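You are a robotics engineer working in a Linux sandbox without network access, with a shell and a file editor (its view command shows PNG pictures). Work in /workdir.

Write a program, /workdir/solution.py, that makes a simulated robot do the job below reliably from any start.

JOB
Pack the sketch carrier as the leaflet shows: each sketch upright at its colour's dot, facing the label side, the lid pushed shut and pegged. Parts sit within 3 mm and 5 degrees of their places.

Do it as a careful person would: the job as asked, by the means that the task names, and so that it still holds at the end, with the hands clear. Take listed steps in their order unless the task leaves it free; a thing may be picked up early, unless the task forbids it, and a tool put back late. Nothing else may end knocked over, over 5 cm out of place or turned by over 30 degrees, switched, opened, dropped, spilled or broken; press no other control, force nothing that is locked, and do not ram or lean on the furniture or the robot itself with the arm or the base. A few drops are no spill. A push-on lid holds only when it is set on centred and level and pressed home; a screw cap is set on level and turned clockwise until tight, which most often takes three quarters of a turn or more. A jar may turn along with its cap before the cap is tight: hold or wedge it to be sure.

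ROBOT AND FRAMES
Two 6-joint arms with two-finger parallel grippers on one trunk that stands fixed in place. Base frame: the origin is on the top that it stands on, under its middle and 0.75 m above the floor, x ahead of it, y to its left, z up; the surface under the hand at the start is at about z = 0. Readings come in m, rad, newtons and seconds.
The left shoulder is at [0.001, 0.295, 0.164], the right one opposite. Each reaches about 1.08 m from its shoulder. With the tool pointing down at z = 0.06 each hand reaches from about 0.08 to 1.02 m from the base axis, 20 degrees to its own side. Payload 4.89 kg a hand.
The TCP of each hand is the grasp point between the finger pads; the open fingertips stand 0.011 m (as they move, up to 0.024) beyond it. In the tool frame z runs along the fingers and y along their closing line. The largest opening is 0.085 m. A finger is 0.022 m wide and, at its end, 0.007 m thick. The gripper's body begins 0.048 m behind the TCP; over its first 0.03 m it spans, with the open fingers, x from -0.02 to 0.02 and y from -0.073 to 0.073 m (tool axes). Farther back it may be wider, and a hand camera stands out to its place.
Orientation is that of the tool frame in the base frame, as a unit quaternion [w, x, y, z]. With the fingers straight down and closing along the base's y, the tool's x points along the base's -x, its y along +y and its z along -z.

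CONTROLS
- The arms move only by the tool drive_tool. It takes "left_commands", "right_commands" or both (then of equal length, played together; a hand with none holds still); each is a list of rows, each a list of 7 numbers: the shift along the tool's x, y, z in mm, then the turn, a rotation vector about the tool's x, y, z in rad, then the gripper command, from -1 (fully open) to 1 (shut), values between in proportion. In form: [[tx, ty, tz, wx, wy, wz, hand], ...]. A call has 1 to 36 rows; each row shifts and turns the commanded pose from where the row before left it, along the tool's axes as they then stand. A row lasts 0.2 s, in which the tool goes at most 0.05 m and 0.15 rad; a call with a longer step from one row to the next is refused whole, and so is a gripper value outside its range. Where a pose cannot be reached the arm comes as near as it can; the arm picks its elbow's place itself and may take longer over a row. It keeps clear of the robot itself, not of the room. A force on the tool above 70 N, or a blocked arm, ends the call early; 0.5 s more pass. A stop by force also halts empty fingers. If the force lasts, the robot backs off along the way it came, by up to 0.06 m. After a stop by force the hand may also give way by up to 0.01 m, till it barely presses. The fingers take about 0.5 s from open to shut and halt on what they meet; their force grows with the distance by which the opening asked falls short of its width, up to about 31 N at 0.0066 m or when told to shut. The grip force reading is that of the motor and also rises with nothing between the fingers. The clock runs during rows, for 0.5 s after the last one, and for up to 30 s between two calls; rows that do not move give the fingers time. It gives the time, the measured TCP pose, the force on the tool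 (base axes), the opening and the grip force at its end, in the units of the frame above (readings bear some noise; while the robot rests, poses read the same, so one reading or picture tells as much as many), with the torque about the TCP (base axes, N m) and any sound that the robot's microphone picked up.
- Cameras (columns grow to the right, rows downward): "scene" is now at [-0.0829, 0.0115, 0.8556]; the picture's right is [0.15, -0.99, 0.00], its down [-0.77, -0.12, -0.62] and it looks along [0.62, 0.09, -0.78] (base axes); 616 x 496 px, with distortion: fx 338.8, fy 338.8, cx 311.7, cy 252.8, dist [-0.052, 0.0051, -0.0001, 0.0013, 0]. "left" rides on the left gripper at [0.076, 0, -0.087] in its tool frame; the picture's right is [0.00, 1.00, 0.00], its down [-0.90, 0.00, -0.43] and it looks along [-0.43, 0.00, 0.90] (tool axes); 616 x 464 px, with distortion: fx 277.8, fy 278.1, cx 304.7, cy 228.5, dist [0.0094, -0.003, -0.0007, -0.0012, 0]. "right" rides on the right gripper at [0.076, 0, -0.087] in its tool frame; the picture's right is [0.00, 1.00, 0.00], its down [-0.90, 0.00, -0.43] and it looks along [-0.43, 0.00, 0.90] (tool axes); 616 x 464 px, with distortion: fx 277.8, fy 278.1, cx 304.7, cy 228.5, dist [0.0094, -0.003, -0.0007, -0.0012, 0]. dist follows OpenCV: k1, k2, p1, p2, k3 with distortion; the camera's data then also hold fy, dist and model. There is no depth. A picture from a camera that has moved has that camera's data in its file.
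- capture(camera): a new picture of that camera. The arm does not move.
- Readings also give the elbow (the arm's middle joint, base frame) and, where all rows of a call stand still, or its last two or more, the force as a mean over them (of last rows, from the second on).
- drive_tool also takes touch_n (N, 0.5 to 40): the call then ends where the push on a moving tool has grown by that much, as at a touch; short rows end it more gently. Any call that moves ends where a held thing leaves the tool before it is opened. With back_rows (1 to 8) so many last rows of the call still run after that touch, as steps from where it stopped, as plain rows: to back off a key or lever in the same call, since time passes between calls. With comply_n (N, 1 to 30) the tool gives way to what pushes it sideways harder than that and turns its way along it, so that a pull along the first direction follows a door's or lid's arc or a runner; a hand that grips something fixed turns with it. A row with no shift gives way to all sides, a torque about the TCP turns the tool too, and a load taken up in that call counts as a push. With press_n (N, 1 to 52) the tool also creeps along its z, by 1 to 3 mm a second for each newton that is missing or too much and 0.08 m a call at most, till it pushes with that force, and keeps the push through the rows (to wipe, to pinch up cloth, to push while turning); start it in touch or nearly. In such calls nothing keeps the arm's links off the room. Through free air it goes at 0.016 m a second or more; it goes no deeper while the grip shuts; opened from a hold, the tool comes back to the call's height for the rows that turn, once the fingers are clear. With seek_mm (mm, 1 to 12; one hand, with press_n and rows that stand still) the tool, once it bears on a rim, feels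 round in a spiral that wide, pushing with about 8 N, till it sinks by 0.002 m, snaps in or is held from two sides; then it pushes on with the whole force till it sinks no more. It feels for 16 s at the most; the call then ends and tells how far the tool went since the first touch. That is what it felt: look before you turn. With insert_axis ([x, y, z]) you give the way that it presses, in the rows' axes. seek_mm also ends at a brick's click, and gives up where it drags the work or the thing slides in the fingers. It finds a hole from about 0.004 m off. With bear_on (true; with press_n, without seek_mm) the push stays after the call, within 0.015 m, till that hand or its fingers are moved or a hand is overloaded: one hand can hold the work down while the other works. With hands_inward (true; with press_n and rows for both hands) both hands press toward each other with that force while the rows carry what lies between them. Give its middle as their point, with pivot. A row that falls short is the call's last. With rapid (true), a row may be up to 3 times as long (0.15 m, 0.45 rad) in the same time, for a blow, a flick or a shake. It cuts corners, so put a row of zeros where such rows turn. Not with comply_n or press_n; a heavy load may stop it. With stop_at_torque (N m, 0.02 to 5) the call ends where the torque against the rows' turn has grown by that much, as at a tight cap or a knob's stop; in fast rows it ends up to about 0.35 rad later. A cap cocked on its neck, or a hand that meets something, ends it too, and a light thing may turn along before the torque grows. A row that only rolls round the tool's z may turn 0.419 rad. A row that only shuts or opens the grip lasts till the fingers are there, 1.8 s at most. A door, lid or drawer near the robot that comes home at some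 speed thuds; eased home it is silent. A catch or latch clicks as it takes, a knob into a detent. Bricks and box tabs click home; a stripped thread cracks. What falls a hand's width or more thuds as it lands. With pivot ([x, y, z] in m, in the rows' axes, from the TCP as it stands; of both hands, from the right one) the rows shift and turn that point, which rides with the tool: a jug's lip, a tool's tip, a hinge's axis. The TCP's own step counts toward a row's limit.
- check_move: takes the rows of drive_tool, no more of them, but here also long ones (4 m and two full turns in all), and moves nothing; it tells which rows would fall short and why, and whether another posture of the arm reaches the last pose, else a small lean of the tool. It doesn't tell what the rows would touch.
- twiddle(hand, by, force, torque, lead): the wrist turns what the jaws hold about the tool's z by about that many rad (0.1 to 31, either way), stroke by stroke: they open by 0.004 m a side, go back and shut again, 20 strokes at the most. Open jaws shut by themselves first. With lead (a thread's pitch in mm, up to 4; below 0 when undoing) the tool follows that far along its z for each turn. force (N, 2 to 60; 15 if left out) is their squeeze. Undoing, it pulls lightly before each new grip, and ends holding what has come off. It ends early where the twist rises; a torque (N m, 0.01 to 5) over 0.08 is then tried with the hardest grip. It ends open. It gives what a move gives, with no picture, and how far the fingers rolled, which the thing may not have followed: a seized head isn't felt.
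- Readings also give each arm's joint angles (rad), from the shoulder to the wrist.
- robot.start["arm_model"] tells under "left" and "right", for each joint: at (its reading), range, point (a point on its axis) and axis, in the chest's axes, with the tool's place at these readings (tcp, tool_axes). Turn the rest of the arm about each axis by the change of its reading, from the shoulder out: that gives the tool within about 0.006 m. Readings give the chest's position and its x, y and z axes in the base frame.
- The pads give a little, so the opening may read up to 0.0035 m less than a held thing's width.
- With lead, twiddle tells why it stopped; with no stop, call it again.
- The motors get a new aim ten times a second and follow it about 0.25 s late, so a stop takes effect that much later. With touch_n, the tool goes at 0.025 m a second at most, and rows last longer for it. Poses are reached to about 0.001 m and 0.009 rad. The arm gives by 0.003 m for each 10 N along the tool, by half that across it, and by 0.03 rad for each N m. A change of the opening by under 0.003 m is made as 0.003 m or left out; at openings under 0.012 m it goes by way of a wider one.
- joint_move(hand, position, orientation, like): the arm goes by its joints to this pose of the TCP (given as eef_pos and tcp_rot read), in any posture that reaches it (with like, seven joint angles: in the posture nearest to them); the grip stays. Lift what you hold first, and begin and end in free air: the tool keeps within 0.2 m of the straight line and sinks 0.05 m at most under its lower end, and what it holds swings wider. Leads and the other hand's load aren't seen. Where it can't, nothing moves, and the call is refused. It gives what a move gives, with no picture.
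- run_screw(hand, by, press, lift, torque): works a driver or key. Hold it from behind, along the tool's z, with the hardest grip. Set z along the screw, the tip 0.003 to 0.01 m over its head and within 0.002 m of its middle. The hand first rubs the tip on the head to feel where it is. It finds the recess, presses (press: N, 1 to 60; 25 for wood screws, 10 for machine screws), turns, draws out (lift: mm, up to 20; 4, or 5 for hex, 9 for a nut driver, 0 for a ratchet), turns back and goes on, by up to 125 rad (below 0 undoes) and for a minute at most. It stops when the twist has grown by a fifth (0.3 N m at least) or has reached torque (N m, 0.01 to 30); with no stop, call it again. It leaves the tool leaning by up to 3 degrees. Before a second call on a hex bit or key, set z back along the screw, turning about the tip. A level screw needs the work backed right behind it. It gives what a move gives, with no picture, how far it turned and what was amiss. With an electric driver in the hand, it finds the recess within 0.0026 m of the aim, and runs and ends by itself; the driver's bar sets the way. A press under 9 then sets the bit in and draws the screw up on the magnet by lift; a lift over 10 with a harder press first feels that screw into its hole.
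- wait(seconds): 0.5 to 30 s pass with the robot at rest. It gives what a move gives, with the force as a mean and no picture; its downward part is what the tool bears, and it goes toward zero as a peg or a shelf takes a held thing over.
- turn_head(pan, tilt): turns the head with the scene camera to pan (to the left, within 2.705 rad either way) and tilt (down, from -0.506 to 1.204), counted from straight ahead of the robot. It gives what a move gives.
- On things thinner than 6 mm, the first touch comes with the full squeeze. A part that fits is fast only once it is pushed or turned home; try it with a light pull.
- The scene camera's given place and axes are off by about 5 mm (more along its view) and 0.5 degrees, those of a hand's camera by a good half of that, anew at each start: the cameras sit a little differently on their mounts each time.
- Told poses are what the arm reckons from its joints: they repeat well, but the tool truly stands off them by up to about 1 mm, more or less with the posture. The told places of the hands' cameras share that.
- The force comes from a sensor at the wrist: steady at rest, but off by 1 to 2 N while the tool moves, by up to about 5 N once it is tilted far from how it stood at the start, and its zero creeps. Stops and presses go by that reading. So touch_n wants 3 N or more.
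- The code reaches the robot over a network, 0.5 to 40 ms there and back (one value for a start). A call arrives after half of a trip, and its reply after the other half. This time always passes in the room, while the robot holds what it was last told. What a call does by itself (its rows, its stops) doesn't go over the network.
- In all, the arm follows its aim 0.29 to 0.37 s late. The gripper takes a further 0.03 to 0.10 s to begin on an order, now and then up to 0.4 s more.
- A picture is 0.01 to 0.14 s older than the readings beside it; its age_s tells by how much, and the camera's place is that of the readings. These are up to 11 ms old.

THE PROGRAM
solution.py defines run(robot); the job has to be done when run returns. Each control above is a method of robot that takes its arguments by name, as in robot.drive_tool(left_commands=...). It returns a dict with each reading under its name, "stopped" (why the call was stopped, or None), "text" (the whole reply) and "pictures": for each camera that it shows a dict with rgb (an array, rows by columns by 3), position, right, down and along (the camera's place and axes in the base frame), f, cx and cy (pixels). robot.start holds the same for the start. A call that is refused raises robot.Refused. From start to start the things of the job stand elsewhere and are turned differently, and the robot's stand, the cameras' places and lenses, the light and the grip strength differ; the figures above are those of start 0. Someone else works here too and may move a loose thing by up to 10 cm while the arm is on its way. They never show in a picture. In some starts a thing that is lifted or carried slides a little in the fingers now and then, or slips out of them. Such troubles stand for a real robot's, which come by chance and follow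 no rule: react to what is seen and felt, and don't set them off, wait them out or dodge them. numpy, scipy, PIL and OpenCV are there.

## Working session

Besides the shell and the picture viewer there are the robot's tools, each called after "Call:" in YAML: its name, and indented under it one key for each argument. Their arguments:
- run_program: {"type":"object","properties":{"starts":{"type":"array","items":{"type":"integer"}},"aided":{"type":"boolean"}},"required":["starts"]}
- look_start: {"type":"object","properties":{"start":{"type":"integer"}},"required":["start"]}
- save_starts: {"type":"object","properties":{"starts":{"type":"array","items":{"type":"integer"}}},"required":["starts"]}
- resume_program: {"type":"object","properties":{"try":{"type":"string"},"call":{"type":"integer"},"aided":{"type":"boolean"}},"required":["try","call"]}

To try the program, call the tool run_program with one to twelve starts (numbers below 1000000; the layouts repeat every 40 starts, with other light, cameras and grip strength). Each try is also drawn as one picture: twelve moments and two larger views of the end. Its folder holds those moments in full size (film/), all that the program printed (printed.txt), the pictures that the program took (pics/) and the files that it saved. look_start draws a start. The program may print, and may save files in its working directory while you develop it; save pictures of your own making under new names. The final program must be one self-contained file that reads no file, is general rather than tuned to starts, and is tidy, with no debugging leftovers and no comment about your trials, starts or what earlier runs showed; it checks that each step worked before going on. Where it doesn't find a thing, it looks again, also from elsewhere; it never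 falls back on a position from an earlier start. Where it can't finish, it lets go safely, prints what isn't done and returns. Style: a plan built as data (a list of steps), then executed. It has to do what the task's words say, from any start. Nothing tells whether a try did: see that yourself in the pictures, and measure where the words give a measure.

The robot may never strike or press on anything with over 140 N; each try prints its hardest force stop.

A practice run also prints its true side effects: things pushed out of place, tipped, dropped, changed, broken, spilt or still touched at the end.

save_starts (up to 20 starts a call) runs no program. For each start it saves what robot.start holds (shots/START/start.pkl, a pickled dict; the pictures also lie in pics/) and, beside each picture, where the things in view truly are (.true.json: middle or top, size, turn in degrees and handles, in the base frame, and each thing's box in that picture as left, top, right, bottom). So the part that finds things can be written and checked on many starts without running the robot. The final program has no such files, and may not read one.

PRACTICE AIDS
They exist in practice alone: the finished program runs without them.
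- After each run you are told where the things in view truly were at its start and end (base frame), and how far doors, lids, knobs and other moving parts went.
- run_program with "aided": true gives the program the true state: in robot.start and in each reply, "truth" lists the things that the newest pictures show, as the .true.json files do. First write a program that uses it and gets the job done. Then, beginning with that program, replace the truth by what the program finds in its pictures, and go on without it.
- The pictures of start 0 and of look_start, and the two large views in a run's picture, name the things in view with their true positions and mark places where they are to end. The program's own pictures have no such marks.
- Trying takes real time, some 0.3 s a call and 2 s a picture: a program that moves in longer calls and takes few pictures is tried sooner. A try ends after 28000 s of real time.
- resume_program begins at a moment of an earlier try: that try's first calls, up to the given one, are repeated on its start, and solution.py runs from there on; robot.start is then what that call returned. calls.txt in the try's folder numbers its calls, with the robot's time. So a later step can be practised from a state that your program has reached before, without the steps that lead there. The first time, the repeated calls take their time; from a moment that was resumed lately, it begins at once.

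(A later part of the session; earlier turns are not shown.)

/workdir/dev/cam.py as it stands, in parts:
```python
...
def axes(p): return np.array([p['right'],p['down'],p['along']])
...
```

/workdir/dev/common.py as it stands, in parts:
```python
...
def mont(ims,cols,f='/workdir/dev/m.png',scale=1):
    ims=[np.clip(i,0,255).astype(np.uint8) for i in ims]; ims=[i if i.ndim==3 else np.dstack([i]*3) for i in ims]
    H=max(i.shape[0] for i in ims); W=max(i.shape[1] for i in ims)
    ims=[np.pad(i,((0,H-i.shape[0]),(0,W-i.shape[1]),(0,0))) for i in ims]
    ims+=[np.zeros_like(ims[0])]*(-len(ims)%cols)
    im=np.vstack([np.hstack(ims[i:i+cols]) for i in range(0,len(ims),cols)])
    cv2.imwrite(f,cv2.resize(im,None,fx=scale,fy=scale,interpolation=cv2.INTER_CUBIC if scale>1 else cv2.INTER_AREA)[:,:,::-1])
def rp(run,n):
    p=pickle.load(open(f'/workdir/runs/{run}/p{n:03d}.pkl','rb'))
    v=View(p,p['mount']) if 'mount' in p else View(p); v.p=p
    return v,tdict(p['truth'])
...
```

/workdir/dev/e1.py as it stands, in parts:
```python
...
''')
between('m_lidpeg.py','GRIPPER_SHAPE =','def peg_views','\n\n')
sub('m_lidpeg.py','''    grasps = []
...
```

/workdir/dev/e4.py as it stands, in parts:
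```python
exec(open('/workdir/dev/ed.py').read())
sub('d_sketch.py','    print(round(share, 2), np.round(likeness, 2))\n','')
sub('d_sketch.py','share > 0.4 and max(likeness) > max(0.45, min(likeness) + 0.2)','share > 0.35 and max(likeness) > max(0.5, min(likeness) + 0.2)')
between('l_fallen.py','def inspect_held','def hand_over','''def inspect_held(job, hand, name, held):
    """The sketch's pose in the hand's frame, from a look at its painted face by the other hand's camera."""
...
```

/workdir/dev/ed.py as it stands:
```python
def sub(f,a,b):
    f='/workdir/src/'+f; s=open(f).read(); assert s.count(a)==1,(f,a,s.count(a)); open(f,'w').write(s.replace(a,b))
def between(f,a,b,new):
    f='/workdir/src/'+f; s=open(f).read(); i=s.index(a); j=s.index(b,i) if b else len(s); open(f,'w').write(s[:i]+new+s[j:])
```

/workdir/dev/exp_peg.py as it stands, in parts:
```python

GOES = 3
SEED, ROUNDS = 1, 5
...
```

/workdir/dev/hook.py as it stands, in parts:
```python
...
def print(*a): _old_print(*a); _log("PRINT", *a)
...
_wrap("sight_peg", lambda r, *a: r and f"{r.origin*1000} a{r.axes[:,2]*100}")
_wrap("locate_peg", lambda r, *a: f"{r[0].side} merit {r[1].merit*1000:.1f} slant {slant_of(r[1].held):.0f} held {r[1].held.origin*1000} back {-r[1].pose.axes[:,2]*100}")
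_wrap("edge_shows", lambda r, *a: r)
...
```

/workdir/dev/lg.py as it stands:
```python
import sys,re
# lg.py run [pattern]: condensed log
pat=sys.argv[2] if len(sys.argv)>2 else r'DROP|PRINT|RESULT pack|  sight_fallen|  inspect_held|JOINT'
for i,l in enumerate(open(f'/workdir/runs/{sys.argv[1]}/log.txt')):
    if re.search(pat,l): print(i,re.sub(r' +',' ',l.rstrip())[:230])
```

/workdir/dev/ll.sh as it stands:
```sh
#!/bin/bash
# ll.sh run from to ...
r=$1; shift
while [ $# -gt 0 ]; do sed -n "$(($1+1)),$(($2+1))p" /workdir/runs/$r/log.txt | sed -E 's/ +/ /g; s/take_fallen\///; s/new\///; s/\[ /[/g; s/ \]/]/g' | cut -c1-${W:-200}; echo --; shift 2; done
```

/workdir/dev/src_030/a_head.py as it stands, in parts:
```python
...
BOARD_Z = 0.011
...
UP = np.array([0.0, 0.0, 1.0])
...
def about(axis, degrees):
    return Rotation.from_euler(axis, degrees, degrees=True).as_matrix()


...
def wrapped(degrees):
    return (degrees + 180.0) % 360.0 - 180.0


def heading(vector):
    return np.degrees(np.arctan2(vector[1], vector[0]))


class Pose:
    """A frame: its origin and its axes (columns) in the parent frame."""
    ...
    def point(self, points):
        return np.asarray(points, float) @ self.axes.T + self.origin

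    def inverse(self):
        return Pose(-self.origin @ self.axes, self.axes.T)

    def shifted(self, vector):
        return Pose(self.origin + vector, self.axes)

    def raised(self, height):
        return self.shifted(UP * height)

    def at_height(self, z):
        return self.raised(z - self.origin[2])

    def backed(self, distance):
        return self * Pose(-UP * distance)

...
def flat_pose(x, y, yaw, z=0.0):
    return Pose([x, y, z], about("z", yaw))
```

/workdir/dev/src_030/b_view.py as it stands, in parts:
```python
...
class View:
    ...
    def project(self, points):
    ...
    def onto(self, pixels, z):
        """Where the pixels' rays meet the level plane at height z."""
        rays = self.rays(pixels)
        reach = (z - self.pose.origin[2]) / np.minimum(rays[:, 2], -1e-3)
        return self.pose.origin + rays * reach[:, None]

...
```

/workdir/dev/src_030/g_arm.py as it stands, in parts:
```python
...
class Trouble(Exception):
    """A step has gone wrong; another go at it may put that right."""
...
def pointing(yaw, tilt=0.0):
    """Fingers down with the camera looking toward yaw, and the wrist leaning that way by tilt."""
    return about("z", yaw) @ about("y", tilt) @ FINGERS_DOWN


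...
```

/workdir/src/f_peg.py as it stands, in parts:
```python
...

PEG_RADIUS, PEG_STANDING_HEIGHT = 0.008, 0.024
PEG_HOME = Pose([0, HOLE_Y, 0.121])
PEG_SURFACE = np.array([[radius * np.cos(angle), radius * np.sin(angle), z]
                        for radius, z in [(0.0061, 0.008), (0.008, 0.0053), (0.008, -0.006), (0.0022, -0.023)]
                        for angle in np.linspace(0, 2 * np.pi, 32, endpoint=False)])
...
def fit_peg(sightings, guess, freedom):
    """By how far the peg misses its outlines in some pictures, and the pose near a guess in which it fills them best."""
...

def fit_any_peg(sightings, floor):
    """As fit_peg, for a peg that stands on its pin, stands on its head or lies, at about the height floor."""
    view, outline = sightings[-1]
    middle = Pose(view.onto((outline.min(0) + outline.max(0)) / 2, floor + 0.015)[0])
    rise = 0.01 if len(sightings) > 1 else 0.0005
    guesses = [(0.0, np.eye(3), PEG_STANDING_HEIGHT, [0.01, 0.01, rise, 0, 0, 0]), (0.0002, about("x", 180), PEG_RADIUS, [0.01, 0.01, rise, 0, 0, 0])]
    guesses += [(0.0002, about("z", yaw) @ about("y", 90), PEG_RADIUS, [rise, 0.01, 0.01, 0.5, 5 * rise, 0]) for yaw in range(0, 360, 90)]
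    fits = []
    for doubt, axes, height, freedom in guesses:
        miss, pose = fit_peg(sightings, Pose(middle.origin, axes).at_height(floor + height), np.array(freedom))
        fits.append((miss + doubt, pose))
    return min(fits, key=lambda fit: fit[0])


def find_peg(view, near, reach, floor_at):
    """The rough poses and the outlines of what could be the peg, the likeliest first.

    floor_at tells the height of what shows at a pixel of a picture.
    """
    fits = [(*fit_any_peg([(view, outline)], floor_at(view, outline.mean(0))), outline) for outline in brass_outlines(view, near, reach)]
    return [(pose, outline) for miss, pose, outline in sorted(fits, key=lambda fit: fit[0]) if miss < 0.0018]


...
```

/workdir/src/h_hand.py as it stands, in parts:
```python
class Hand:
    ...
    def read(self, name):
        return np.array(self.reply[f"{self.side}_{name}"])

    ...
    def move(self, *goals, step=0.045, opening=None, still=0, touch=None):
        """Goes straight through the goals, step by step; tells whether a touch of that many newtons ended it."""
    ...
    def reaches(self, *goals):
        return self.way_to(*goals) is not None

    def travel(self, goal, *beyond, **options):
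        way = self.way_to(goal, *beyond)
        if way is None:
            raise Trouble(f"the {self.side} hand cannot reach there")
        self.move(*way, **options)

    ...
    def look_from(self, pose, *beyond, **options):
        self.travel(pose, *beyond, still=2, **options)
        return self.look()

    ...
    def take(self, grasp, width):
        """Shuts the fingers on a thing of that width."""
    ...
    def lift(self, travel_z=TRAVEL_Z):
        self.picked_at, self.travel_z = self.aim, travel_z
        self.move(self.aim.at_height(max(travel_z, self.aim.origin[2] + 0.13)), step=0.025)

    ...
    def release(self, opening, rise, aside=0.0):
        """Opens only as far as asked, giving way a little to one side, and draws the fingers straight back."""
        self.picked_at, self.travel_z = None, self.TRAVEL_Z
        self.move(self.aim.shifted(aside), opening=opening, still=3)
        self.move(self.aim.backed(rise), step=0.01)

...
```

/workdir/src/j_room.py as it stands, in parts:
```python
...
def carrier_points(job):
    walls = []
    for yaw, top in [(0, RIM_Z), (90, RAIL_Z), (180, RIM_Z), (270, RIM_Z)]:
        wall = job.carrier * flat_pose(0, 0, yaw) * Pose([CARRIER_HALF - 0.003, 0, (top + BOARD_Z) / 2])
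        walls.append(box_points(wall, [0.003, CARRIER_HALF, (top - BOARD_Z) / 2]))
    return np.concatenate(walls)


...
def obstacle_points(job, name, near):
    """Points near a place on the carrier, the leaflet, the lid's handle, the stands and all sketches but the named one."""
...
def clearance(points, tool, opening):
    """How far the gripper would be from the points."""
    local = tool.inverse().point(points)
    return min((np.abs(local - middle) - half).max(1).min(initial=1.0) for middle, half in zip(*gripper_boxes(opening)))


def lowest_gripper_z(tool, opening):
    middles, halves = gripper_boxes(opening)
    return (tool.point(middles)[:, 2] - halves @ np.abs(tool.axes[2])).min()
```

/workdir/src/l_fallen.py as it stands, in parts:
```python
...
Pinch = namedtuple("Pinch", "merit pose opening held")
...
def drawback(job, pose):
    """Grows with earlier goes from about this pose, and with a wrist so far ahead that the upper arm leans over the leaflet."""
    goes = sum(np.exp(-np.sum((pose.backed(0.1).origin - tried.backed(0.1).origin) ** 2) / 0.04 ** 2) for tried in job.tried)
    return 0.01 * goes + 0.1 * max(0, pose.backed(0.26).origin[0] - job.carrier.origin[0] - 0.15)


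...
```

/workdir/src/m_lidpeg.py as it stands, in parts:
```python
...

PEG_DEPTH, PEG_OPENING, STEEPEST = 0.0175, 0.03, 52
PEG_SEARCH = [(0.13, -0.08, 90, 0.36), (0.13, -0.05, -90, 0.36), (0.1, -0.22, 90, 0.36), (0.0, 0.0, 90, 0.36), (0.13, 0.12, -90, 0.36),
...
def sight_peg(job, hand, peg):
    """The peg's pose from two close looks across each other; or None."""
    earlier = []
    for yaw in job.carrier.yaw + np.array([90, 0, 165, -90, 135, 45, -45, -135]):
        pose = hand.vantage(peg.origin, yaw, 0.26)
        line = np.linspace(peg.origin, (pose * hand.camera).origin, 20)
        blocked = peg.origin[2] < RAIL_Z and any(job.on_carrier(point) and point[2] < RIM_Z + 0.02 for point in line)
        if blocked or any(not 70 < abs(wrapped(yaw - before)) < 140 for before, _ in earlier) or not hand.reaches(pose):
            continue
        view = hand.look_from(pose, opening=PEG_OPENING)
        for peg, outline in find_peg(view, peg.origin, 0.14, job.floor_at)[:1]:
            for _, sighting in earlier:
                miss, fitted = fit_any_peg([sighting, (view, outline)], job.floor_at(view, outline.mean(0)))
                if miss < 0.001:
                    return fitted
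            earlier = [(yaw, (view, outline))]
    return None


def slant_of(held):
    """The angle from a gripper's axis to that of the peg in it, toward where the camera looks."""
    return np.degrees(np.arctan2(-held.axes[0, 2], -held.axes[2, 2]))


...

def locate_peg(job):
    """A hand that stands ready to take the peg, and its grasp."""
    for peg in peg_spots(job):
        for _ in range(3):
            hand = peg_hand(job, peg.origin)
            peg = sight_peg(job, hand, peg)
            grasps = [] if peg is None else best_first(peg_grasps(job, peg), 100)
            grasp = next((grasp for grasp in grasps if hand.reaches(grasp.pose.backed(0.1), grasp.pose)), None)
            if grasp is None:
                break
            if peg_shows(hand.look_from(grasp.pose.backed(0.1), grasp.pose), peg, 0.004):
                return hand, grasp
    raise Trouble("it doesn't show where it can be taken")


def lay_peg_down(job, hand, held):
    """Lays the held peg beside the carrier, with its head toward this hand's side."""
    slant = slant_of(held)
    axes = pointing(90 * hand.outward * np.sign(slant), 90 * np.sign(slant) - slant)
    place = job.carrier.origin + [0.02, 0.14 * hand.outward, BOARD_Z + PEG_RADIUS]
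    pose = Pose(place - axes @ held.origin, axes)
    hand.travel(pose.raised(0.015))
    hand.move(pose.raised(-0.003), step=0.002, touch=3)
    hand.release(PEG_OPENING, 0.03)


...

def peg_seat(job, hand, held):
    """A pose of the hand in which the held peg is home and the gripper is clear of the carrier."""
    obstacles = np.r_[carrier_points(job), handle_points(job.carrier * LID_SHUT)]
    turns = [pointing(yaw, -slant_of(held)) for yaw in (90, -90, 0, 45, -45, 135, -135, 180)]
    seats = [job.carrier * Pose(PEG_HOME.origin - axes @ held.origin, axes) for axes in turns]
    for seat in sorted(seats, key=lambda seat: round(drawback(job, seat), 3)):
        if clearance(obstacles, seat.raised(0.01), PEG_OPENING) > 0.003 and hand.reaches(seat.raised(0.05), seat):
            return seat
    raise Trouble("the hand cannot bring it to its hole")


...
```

```bash
cd /workdir; python3 dev/lg.py 031_start38 'DROP|PRINT|  find_peg|  sight_peg|  locate_peg|peg_shows|TRUTH.*peg' | sed -E 's/TRUTH.*peg/ peg/' | cut -c1-170 | head -50
```

```text
38  PIC 14 right take_peg/locate_peg/peg_spots  peg [568. -73. 27.] y-104.0 t0
39  find_peg ['[568.6 -72.6 34.4] a[ 0. 0. 100.]']
42  find_peg ['[568.4 -72.8 34.4] a[ 0. 0. 100.]']
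45  find_peg ['[566.9 -72.9 35.2] a[ 0. 0. 100.]']
46  sight_peg [568.1 -73.4 36.6] a[ 0. 0. 100.]
49  peg_shows True
50  locate_peg right merit -9.4 slant -24 held [ 4. 0. 17.5] back [40.7 0.9 91.4]
56  PIC 18 right peg_lid/insert_peg/watch_carrier  peg [474. 75. 188.] y-13.0 t24
64  PIC 19 right peg_lid/peg_is_home/watch_carrier  peg [473. 65. 113.] y-10.0 t0
66  peg_shows True
67 PRINT RESULT peg 0 True 47
75 DROP
79  PIC 20 right peg_lid/peg_is_home/watch_carrier  peg [598. -16. 19.] y-9.0 t90
81  peg_shows False
84  find_peg ['[598.4 -24.3 18. ] a[-17. -98.6 0.1]']
87  find_peg ['[597.6 -24. 18.8] a[-18.1 -98.4 -0.2]']
90  find_peg ['[597.2 -23.4 18.7] a[-17. -98.5 -0. ]']
91  sight_peg [597.4 -23.6 18.5] a[-17.5 -98.5 -0.8]
94  find_peg ['[596.5 -23.7 18.9] a[-16.1 -98.7 -0.2]']
97  find_peg ['[597.6 -23.9 18.8] a[-16.6 -98.6 -0.2]']
100  find_peg ['[597.5 -23.6 18.8] a[-16.7 -98.6 -0. ]']
101  sight_peg [597.5 -23.7 18.4] a[-17. -98.5 -2. ]
104  find_peg ['[599.7 -24.3 17.8] a[-18. -98.4 0.4]']
107  find_peg ['[597.8 -24.2 18.8] a[-16.6 -98.6 -0.2]']
110  find_peg ['[597.2 -23.4 18.6] a[-16.2 -98.7 0. ]']
111  sight_peg [597.5 -23.7 18.6] a[-16. -98.7 -0.2]
114  find_peg ['[598.7 -25.2 18.7] a[-15.6 -98.8 0. ]']
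117  find_peg ['[597.7 -23.9 18.4] a[-17.6 -98.4 -0.1]']
120  find_peg ['[597.3 -23.3 19.1] a[-17.3 -98.5 -0. ]']
121  sight_peg [597.6 -23.7 19. ] a[-16.5 -98.6 2.7]
125  find_peg ['[596.5 -15.4 33.8] a[ 0. 0. 100.]']
129  find_peg ['[597.6 -24.1 18.5] a[-17.2 -98.5 -0.1]']
132  find_peg ['[597.1 -23.6 18.7] a[-17.4 -98.5 0. ]']
133  sight_peg [597.6 -24. 19.3] a[-16.2 -98.6 4.8]
136  find_peg []
140  find_peg []
144  find_peg []
148  find_peg []
152  find_peg []
153 PRINT peg the lid: it doesn't show where it can be taken
158  peg_shows False
161  find_peg ['[598.6 -24.4 18.2] a[-16.8 -98.6 0. ]']
164  find_peg ['[597.6 -24.3 18.8] a[-17.9 -98.4 -0.2]']
167  find_peg ['[597.1 -23.3 18.7] a[-17.6 -98.4 -0. ]']
168  sight_peg [597.3 -23.6 18.4] a[-17.2 -98.5 1.2]
171  find_peg ['[596.7 -23.5 19.1] a[-16.5 -98.6 -0.2]']
174  find_peg ['[597.7 -24. 18.6] a[-16.9 -98.6 -0.1]']
177  find_peg ['[597.3 -23.5 18.7] a[-17.3 -98.5 -0. ]']
178  sight_peg [597.5 -23.8 18.8] a[-16.7 -98.6 1.1]
181  find_peg ['[599.8 -24.3 18.3] a[-18.7 -98.2 0.2]']
```

```bash
cd /workdir; cat > /tmp/e.py <<'EOF'
exec(open('dev/ed.py').read())
f='m_lidpeg.py'
sub(f,"PEG_DEPTH, PEG_OPENING, STEEPEST = 0.0175, 0.03, 52","PEG_DEPTH, PEG_PLAY = 0.0175, 0.014\nPEG_OPENING = 2 * PEG_RADIUS + PEG_PLAY")
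between(f,'def slant_of(','def locate_peg(','''def points_away(held):
    """Whether a peg held like this can go into its hole: its pin points away from the hand."""
    return held.axes[2, 2] < -0.6


def peg_grasps(job, peg):
    """Grasps across the peg's head and, if it lies, on its two ends."""
    obstacles, floor = obstacle_points(job, None, peg.origin), peg.point(PEG_SURFACE)[:, 2].min()
    if abs(peg.axes[2, 2]) > 0.9:
        holds = [(peg.origin, job.carrier.yaw + yaw, 2 * PEG_RADIUS) for yaw in range(-135, 181, 45)]
    else:
        holds = [(peg.origin, heading(peg.axes[:, 2]) + yaw, 2 * PEG_RADIUS) for yaw in (0, 180)]
        holds += [(peg.point(-UP * PEG_RADIUS), heading(peg.axes[:, 2]) + yaw, PEG_LENGTH) for yaw in (90, -90)]
    for (middle, yaw, width), tilt, shift in itertools.product(holds, (0, 12, -12, 24, -24, 45, -45), (0, 0.004, -0.004, 0.007, -0.007)):
        grasp = Pose(middle, pointing(yaw, tilt)) * Pose([shift, 0, -PEG_DEPTH])
        short = floor + 0.001 - lowest_gripper_z(grasp, width)
        grasp = grasp.raised(max(short, 0))
        room = min(0.012, *(clearance(obstacles, grasp.backed(back), width + PEG_PLAY) for back in (0, 0.05, 0.1)))
        if short < 0.001 and room > -0.002:
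            held = grasp.inverse() * peg
            awkward = 0.5 * abs(shift) + 0.0003 * abs(tilt - 1) + 0.000005 * abs(wrapped(yaw - 90)) + 0.1 * width + drawback(job, grasp)
            yield Pinch(room + 10 * min(room - 0.003, 0) + 0.021 * points_away(held) - awkward, grasp, width + PEG_PLAY, held)


''')
sub(f,"hand.look_from(grasp.pose.backed(0.1), grasp.pose), peg","hand.look_from(grasp.pose.backed(0.1), grasp.pose, opening=grasp.opening), peg")
between(f,'def lay_peg_down(','def peg_seat(','''def lay_peg_down(job, hand, grasp):
    """Lays the held peg beside the carrier, with its head toward this hand's side."""
    place = job.carrier.origin + [0.02, 0.14 * hand.outward, BOARD_Z + PEG_RADIUS]
    for yaw in 90 * hand.outward + np.array([0, 20, -20, 40, -40]):
        rolled = [Pose(place, about("z", yaw) @ about("y", 90) @ about("z", roll)) * grasp.held.inverse() for roll in range(0, 360, 3)]
        pose = min(rolled, key=lambda pose: pose.axes[2, 2])
        if clearance(carrier_points(job), pose, grasp.opening) > 0.003 and hand.reaches(pose):
            hand.travel(pose.raised(0.015))
            hand.move(pose.raised(-0.003), step=0.002, touch=3)
            return hand.release(grasp.opening, 0.03)
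    raise Trouble("it can't be laid down")


def take_peg(job):
    """Gives the hand that has the peg, and the peg's pose in its frame."""
    for _ in range(3):
        hand, grasp = locate_peg(job)
        job.tried.append(grasp.pose)
        hand.take(grasp.pose, grasp.opening - PEG_PLAY)
        hand.lift()
        if points_away(grasp.held):
            return hand, grasp.held
        lay_peg_down(job, hand, grasp)
    raise Trouble("it can't be turned upright")


''')
sub(f,"    turns = [pointing(yaw, -slant_of(held)) for yaw","    tilt = np.degrees(np.arctan2(held.axes[0, 2], -held.axes[2, 2]))\n    turns = [pointing(yaw, tilt) for yaw")
sub('f_peg.py',"PEG_RADIUS, PEG_STANDING_HEIGHT = 0.008, 0.024","PEG_RADIUS, PEG_LENGTH, PEG_STANDING_HEIGHT = 0.008, 0.032, 0.024")
EOF
python3 /tmp/e.py; sed -i 's/slant {slant_of(r\[1\].held):.0f}/open {r[1].opening*1000:.0f} axis {r[1].held.axes[:,2]*100}/' dev/hook.py; python3 dev/build.py hook exp_peg
```

```text
1949 lines
```

Call:
resume_program:
  try: "030_start38"
  call: 259
  aided: true

```text
start 38: the program ran to its end; ended at 612 s after 175 calls; force stops 0; side effects: none; picture: runs/032_start38/film.png
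truly, at the start (base frame, m): pink sea sketch middle [0.511, -0.22, 0.056], turned 90.0 degrees; yellow sea sketch middle [0.401, 0.355, 0.056], turned 90.0 degrees; blue sea sketch middle [0.401, -0.22, 0.056], turned 90.0 degrees; green sea sketch middle [0.511, 0.355, 0.056], turned 90.0 degrees; orange sea sketch middle [0.621, -0.22, 0.056], turned 90.0 degrees; purple sea sketch middle [0.621, 0.355, 0.056], turned 90.0 degrees; sliding lid middle [0.562, 0.187, 0.023], turned 78.0 degrees; locking peg middle [0.568, -0.073, 0.027], turned -104.0 degrees; sketch carrier middle [0.465, 0.006, 0.065], turned 90.0 degrees; sketch carrier work board middle [0.5, 0.05, 0.015], turned 90.0 degrees; sketch carrier leaflet middle [0.172, 0.031, 0.133], turned 92.0 degrees
truly, at the end (base frame, m): pink sea sketch middle [0.526, -0.006, 0.062], turned 92.0 degrees; yellow sea sketch middle [0.506, -0.006, 0.062], turned 92.0 degrees; blue sea sketch middle [0.486, -0.008, 0.062], turned 92.0 degrees; green sea sketch middle [0.465, -0.008, 0.062], turned 92.0 degrees; orange sea sketch middle [0.445, -0.008, 0.062], turned 92.0 degrees; purple sea sketch middle [0.426, -0.008, 0.062], turned 92.0 degrees; sliding lid middle [0.475, 0.002, 0.122], turned 92.0 degrees
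RESULT peg 0 True 48
peg the lid: the fingers met something on their way in
peg the lid: the fingers met something on their way in
peg the lid: the fingers met something on their way in
RESULT peg 1 False 166
```

```bash
cd /workdir; r=$(ls runs | tail -1); python3 dev/lg.py $r 'DROP|PRINT|  sight_peg|  locate_peg|TRUTH.*peg' | sed -E 's/PIC ([0-9]+).*TRUTH.*peg/P\1 peg/' | cut -c1-150 | head -70
```

```text
38  P14 peg [568. -73. 27.] y-104.0 t0
46  sight_peg [567.8 -73.7 36.8] a[ 0. 0. 100.]
50  locate_peg right merit 10.0 open 30 axis [ 40.7 0. -91.4] held [ 4. 0. 17.5] back [40.7 1.1 91.4]
56  P18 peg [474. 75. 188.] y-13.0 t24
64  P19 peg [474. 65. 113.] y-12.0 t0
67 PRINT RESULT peg 0 True 48
75 DROP
79  P20 peg [601. -31. 19.] y0.0 t90
94  sight_peg [602.4 -39.1 22.3] a[ 6.7 -98.9 12.9]
98  locate_peg right merit 5.2 open 46 axis [ -0. 99.2 -12.9] held [-4. 7.9 16.5] back [ -0. -0. 100.]
102 PRINT peg the lid: the fingers met something on their way in
120  sight_peg [602.3 -39.4 22. ] a[ 7. -99.1 11.3]
124  locate_peg right merit -5.1 open 46 axis [ 0. 99.4 -11.3] held [-4. 7.9 16.6] back [ -0. -0. 100.]
128 PRINT peg the lid: the fingers met something on their way in
146  sight_peg [602.6 -39.3 23.2] a[ 7.7 -98.5 15.5]
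150  locate_peg right merit -14.2 open 46 axis [ -3.2 98.8 -15.1] held [-0.2 7.9 16.5] back [20.7 1.6 97.8]
154 PRINT peg the lid: the fingers met something on their way in
156 PRINT RESULT peg 1 False 166
```

```bash
cd /workdir; W=170 dev/ll.sh 032_start38 80 102; cd dev; cat > t_tmp.py <<'EOF'
from common import *
ims=[]
def crop(r,n,P,h=45):
    v,T=rp(r,n); u=v.project(np.array(P)/1000).round().astype(int)
    im=np.pad(v.rgb,((h,h),(h,h),(0,0)))[u[1]:u[1]+2*h,u[0]:u[0]+2*h]; ims.append(im)
for n in (21,22,23,24,25,26): crop('032_start38',n,[601,-39,19])
mont(ims,3,scale=3.4)
EOF
python3 t_tmp.py
```

```text
 fit_carrier 6 [475.8 -0.4 0.] y1.5 t0.0,0.0
 peg_shows False
 456.1 r take_peg/locate_peg/peg_spots [606.1 -93.9 300.1] e[0.3 -0.4 -0.1] r[-0.1 0.2 0.2] F[0. 0.6 -0.9] gap30.4 
 PIC 21 right take_peg/locate_peg/peg_spots TRUTH 
 find_peg ['[601.3 -37.8 17.6] a[-1.1 -100. 0.1]']
 458.8 r take_peg/locate_peg/sight_peg [602.2 -73.4 166.5] e[-0.5 -0.1 -0.5] r[-0.2 0.2 -0.5] F[0.9 0.4 0.2] gap30.4 
 PIC 22 right take_peg/locate_peg/sight_peg TRUTH 
 find_peg ['[600.7 -36.7 16.4] a[-2.3 -100. 0.3]']
 463.4 r take_peg/locate_peg/sight_peg [635.3 -45. 165.3] e[0.3 -0.1 0.1] r[0.2 -0. -0.] F[0.4 0.9 0.] gap30.4 
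 PIC 23 right take_peg/locate_peg/sight_peg TRUTH 
 find_peg ['[601.6 -38.8 19.2] a[2.2 -100. -0.1]']
 473.7 r take_peg/locate_peg/sight_peg [600.6 -3.2 168.] e[0.3 -0.4 0.1] r[-0.1 0.1 -0.2] F[0.1 0.7 -0.5] gap30.4 
 PIC 24 right take_peg/locate_peg/sight_peg TRUTH 
 find_peg ['[602. -36.7 28.] a[5.2 -99.9 0.3]']
 sight_peg [602.4 -39.1 22.3] a[6.7 -98.9 12.9]
 486.2 r peg_lid/take_peg/locate_peg [605.9 -30.9 138.7] e[0.1 0.5 -0.5] r[-0. 0.2 -0.5] F[0.2 0.4 -0.3] gap46.4 
 PIC 25 right peg_lid/take_peg/locate_peg TRUTH 
 peg_shows True
 locate_peg right merit 5.2 open 46 axis [-0. 99.2 -12.9] held [-4. 7.9 16.5] back [-0. -0. 100.]
 487.4 r take_peg/take/reach_for [605.9 -30.9 63.7] e[-0.4 0.6 0.4] r[-0. 0.1 -0.1] F[0.7 0.3 -0.1] gap46.4 
 489.1 r take_peg/take/reach_for [605.9 -30.9 38.7] e[0. -0.1 12.7] r[-0.1 0.1 -0.1] F[0.7 0. 1.] gap46.8 TOUCH 
 490.2 r take_peg/take/reach_for [605.9 -30.9 63.7] e[0.1 -0.2 -0.5] r[0.1 0.1 -0.1] F[0.2 -0.3 -0.8] gap46.4 
PRINT peg the lid: the fingers met something on their way in
--
```

View /workdir/dev/m.png

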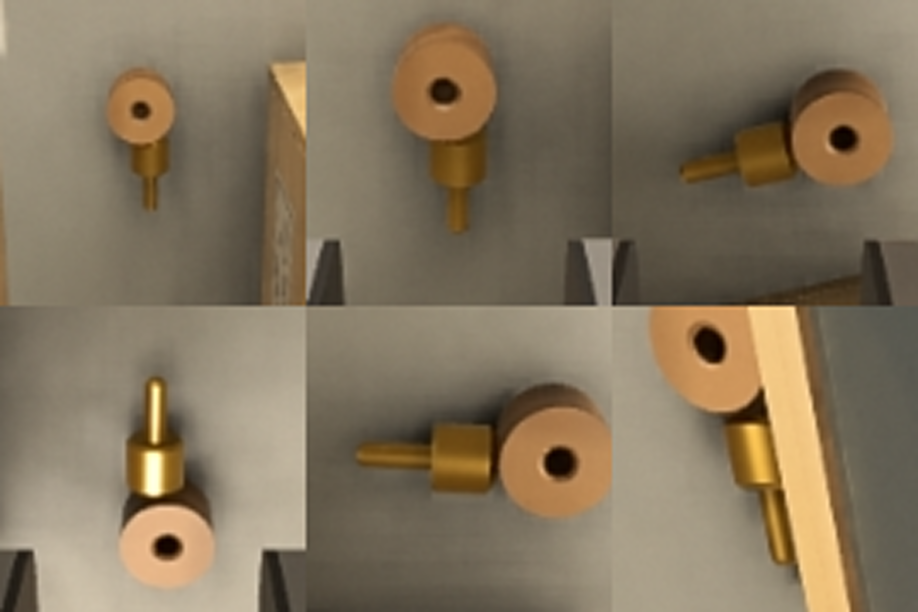

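```bash
cd /workdir; cat > /tmp/e.py <<'EOF'
exec(open('dev/ed.py').read())
f='m_lidpeg.py'
sub(f,"PEG_DEPTH, PEG_PLAY = 0.0175, 0.014","PEG_DEPTH, PEG_PLAY = 0.0175, 0.010")
between(f,'def peg_grasps(','def locate_peg(','''def peg_holds(job, peg):
    """Upright frames on the peg, and its width along their y: across its head and, if it lies, from end to end."""
    if abs(peg.axes[2, 2]) > 0.9:
        return [(flat_pose(0, 0, job.carrier.yaw + yaw).shifted(peg.origin), 2 * PEG_RADIUS) for yaw in range(-135, 181, 45)]
    ends = [(flat_pose(0, 0, heading(peg.axes[:, 2]) + yaw).shifted(peg.point(-UP * PEG_RADIUS)), PEG_LENGTH) for yaw in (90, -90)]
    return ends + [(Pose(peg.origin, about("z", heading(peg.axes[:, 2]) + yaw) @ about("x", roll)), 2 * PEG_RADIUS)
                   for yaw in (0, 180) for roll in (0, 15, -15)]


def peg_grasps(job, peg):
    """Grasps on the peg that keep the gripper off what it rests on and off the things round it."""
    obstacles, floor = obstacle_points(job, None, peg.origin), peg.point(PEG_SURFACE)[:, 2].min()
    for (frame, width), tilt, shift in itertools.product(peg_holds(job, peg), (0, 12, -12, 24, -24, 45, -45), (0, 0.0035, -0.0035, 0.007, -0.007)):
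        grasp, opening = frame * Pose(np.zeros(3), pointing(0, tilt)) * Pose([shift, 0, -PEG_DEPTH]), width + PEG_PLAY
        short = max(0, *(lowest_gripper_z(grasp, gap) - floor - 0.0007 for gap in (width, opening)) / grasp.axes[2, 2])
        grasp = grasp.backed(short)
        room = min(0.012, *(clearance(obstacles, grasp.backed(back), opening) for back in (0, 0.05, 0.1)))
        if short < 0.004 and room > -0.002:
            held = grasp.inverse() * peg
            awkward = short + 0.5 * abs(shift) + 0.0003 * abs(tilt - 1) + 0.000005 * abs(wrapped(frame.yaw - 90)) + 0.1 * width
            yield Pinch(room + 10 * min(room - 0.003, 0) + 0.021 * points_away(held) - awkward - drawback(job, grasp), grasp, opening, held)


''')
sub(f,"max(0, *(lowest_gripper_z(grasp, gap) - floor - 0.0007 for gap in (width, opening)) / grasp.axes[2, 2])","max(0, *((lowest_gripper_z(grasp, gap) - floor - 0.0007) / grasp.axes[2, 2] for gap in (width, opening)))")
sub(f,"PEG_OPENING = 2 * PEG_RADIUS + PEG_PLAY\n","")
sub(f,"PEG_DEPTH, PEG_PLAY = 0.0175, 0.010","PEG_DEPTH, PEG_PLAY, PEG_OPENING = 0.0175, 0.010, 0.03")
between('l_fallen.py','    goes = sum(','    return 0.01 * goes','''    goes = sum(np.exp(-np.sum((pose.backed(0.1).origin - tried.backed(0.1).origin) ** 2) / 0.05 ** 2)
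               * (pose.axes[:, 1] @ tried.axes[:, 1]) ** 4 for tried in job.tried)
''')
between('f_peg.py','def fit_any_peg(','def find_peg(','''def fit_any_peg(sightings, floor):
    """As fit_peg, for a peg that stands on its pin, stands on its head or lies, at about the height floor.

    Two pictures also tell its height and its slope; the less likely attitudes count as worse fits.
    """
    view, outline = sightings[-1]
    middle = view.onto((outline.min(0) + outline.max(0)) / 2, floor + 0.015)[0]
    rise, lying = 0.01 * (len(sightings) > 1), [about("z", yaw) @ about("y", 90) for yaw in range(0, 360, 90)]
    guesses = [(0.0, np.eye(3), PEG_STANDING_HEIGHT, [0.01, 0.01, rise, 0, 0, 0]), (0.0004, about("x", 180), PEG_RADIUS, [0.01, 0.01, rise, 0, 0, 0])]
    guesses += [(0.0002 + 0.03 * free, axes, PEG_RADIUS, [free, 0.01, 0.01, 0.5, 20 * free, 0]) for axes in lying for free in {0, rise}]
    fits = []
    for doubt, axes, height, freedom in guesses:
        miss, pose = fit_peg(sightings, Pose(middle, axes).at_height(floor + height), np.array(freedom))
        fits.append((miss + doubt, pose))
    return min(fits, key=lambda fit: fit[0])


''')
sub(f,"if miss < 0.001:","if miss < 0.0013:")
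EOF
python3 /tmp/e.py; sed -i 's/^GOES = 3/GOES = 5/' dev/exp_peg.py; python3 dev/build.py hook exp_peg; cd dev; cat > t_tmp.py <<'EOF'
from common import *
f=lambda v,p: BOARD_Z
def S(r,n,P): 
    v=rp(r,n)[0]; return (v,find_peg(v,np.array(P)/1000,0.05,f)[0][1])
for r,ns,P in [('032_start38',(22,23),[601,-39,19]),('032_start38',(23,24),[601,-39,19]),('031_start38',(22,23),[597,-23,19]),('030_start39',(53,54),[672,-42,10]),('030_start38',(49,50),[568,-73,35])]:
    m,p=fit_any_peg([S(r,n,P) for n in ns],BOARD_Z); print(r,ns,round(m*1000,2),p.origin*1000,p.axes[:,2])
EOF
python3 t_tmp.py
```

```text
1956 lines
032_start38 (22, 23) 1.03 [601.06 -38.53  19.  ] [ 0. -1.  0.]
032_start38 (23, 24) 1.19 [602.4  -39.1   22.45] [ 0.07 -0.99  0.13]
031_start38 (22, 23) 0.54 [597.51 -23.76  19.  ] [-0.17 -0.99  0.  ]
030_start39 (53, 54) 3.84 [674.51 -41.9    8.14] [0. 0. 1.]
030_start38 (49, 50) 0.52 [568.09 -73.49  36.35] [0. 0. 1.]
```

Call:
resume_program:
  try: "030_start38"
  call: 259
  aided: true

```text
start 38: the program ran to its end; ended at 1111 s after 533 calls; force stops 0; side effects: none; picture: runs/033_start38/film.png
truly, at the start (base frame, m): pink sea sketch middle [0.511, -0.22, 0.056], turned 90.0 degrees; yellow sea sketch middle [0.401, 0.355, 0.056], turned 90.0 degrees; blue sea sketch middle [0.401, -0.22, 0.056], turned 90.0 degrees; green sea sketch middle [0.511, 0.355, 0.056], turned 90.0 degrees; orange sea sketch middle [0.621, -0.22, 0.056], turned 90.0 degrees; purple sea sketch middle [0.621, 0.355, 0.056], turned 90.0 degrees; sliding lid middle [0.562, 0.187, 0.023], turned 78.0 degrees; locking peg middle [0.568, -0.073, 0.027], turned -104.0 degrees; sketch carrier middle [0.465, 0.006, 0.065], turned 90.0 degrees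; sketch carrier work board middle [0.5, 0.05, 0.015], turned 90.0 degrees; sketch carrier leaflet middle [0.172, 0.031, 0.133], turned 92.0 degrees
truly, at the end (base frame, m): pink sea sketch middle [0.526, -0.006, 0.062], turned 92.0 degrees; yellow sea sketch middle [0.506, -0.006, 0.062], turned 92.0 degrees; blue sea sketch middle [0.486, -0.007, 0.062], turned 92.0 degrees; green sea sketch middle [0.466, -0.008, 0.062], turned 92.0 degrees; orange sea sketch middle [0.446, -0.008, 0.062], turned 92.0 degrees; purple sea sketch middle [0.426, -0.008, 0.062], turned 92.0 degrees; sliding lid middle [0.475, 0.002, 0.122], turned 92.0 degrees
RESULT peg 0 True 47
peg the lid: the fingers met something on their way in
peg the lid: the fingers met something on their way in
peg the lid: the fingers met something on their way in
peg the lid: the fingers met something on their way in
RESULT peg 1 True 257
RESULT peg 2 True 50
RESULT peg 3 True 49
RESULT peg 4 True 53
peg the lid: the fingers met something on their way in
peg the lid: the fingers met something on their way in
peg the lid: the fingers met something on their way in
peg the lid: the fingers met something on their way in
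peg the lid: the fingers met something on their way in
RESULT peg 5 False 183
```

```bash
cd /workdir; r=$(ls runs | tail -1); python3 dev/lg.py $r 'DROP|PRINT|  sight_peg|  locate_peg|TRUTH.*peg' | sed -E 's/PIC ([0-9]+).*TRUTH.*peg/P\1 peg/' | cut -c1-150 | head -70
```

```text
38  P14 peg [568. -73. 27.] y-104.0 t0
46  sight_peg [567.8 -73.8 36.3] a[ 0. 0. 100.]
50  locate_peg right merit 9.5 open 26 axis [ 40.7 0. -91.4] held [ 3.5 0. 17.5] back [40.7 1. 91.4]
56  P18 peg [474. 75. 189.] y-13.0 t24
64  P19 peg [474. 66. 113.] y-12.0 t0
67 PRINT RESULT peg 0 True 47
75 DROP
79  P20 peg [599. -15. 19.] y-7.0 t90
91  sight_peg [598.6 -22.6 19. ] a[-11.5 -99.3 0. ]
95  locate_peg right merit 1.4 open 42 axis [ 0. 100. -0.] held [ 0. 8. 17.5] back [20.7 -2.4 97.8]
99 PRINT peg the lid: the fingers met something on their way in
114  sight_peg [598.6 -22.7 19. ] a[-11.8 -99.3 0. ]
118  locate_peg right merit -7.8 open 42 axis [ 0. 100. -0.] held [-7. 8. 17.5] back [ -0. -0. 100.]
122 PRINT peg the lid: the fingers met something on their way in
137  sight_peg [598.5 -22.7 19. ] a[-11. -99.4 0. ]
141  locate_peg right merit -17.5 open 42 axis [ -0. 100. -0.] held [-0. 8. 17.5] back [20.7 -2.3 97.8]
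145 PRINT peg the lid: the fingers met something on their way in
160  sight_peg [598.7 -22.6 19. ] a[-11.6 -99.3 0. ]
164  locate_peg right merit -26.7 open 42 axis [ 0. 100. -0.] held [-7. 8. 17.5] back [ -0. -0. 100.]
168 PRINT peg the lid: the fingers met something on their way in
183  sight_peg [598.4 -22.6 19. ] a[-12.1 -99.3 0. ]
187  locate_peg right merit -32.8 open 26 axis [100. 0. -0.] held [ 7. 0. 20.9] back [25.7 -3.1 96.6]
197  P45 peg [ 495. -133. 18.] y0.0 t90
205  sight_peg [ 495.1 -140.9 19. ] a[ 0.1 -100. 0. ]
209  locate_peg right merit 11.7 open 26 axis [-70.7 0. -70.7] held [-7. 0. 17.5] back [ 0.1 -70.7 70.7]
215  P49 peg [474. 75. 191.] y-171.0 t45
225  P50 peg [474. 65. 113.] y13.0 t0
228 PRINT RESULT peg 1 True 257
236 DROP
244  P52 peg [ 623. -103. 27.] y11.0 t0
252  sight_peg [ 622.6 -103.2 35.8] a[ 0. 0. 100.]
256  locate_peg right merit 30.9 open 26 axis [ 0. 0. -100.] held [ 0. 0. 17.5] back [ -0. -0. 100.]
262  P56 peg [474. 75. 188.] y-34.0 t1
270  P57 peg [474. 65. 113.] y-34.0 t0
273 PRINT RESULT peg 2 True 50
281 DROP
285  P58 peg [617. -88. 27.] y-34.0 t0
297  sight_peg [616. -88.8 36.1] a[ 0. 0. 100.]
301  locate_peg right merit 30.9 open 26 axis [ 0. 0. -100.] held [ 0. 0. 17.5] back [ -0. -0. 100.]
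307  P63 peg [474. 74. 188.] y-78.0 t0
315  P64 peg [474. 66. 113.] y-78.0 t0
318 PRINT RESULT peg 3 True 49
326 DROP
330  P65 peg [486. -29. 130.] y-79.0 t0
345  sight_peg [485.5 -30.1 139. ] a[ 0. 0. 100.]
349  locate_peg right merit 31.1 open 26 axis [ 0. 0. -100.] held [ 0. 0. 17.5] back [ -0. -0. 100.]
355  P71 peg [474. 75. 188.] y-79.0 t0
363  P72 peg [475. 66. 113.] y-79.0 t0
366 PRINT RESULT peg 4 True 53
374 DROP
382  P74 peg [567. -40. 19.] y15.0 t90
390  sight_peg [569.2 -48.1 19. ] a[ 24.7 -96.9 0. ]
394  locate_peg right merit -33.2 open 42 axis [ 0. -100. -0.] held [ 3.5 -8. 20.6] back [39.4 10. 91.4]
398 PRINT peg the lid: the fingers met something on their way in
413  sight_peg [569.3 -48.2 19. ] a[ 24.3 -97. 0. ]
417  locate_peg right merit -39.6 open 42 axis [ 0. -100. -0.] held [ 3.5 -8. 20.6] back [39.5 9.9 91.4]
421 PRINT peg the lid: the fingers met something on their way in
436  sight_peg [569.3 -48. 19. ] a[ 25.3 -96.7 0. ]
440  locate_peg right merit -51.8 open 42 axis [ 0. -100. -0.] held [ 3.5 -8. 20.6] back [39.3 10.3 91.4]
444 PRINT peg the lid: the fingers met something on their way in
459  sight_peg [569.3 -48.1 19. ] a[ 24.5 -96.9 0. ]
463  locate_peg right merit -60.8 open 42 axis [ 0. -100. -0.] held [ 3.5 -8. 20.6] back [39.4 10. 91.4]
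467 PRINT peg the lid: the fingers met something on their way in
482  sight_peg [569.5 -48. 19. ] a[ 24.9 -96.8 0. ]
486  locate_peg right merit -69.3 open 42 axis [ 0. -100. -0.] held [ 3.5 -8. 20.6] back [39.4 10.1 91.4]
490 PRINT peg the lid: the fingers met something on their way in
492 PRINT RESULT peg 5 False 183
```

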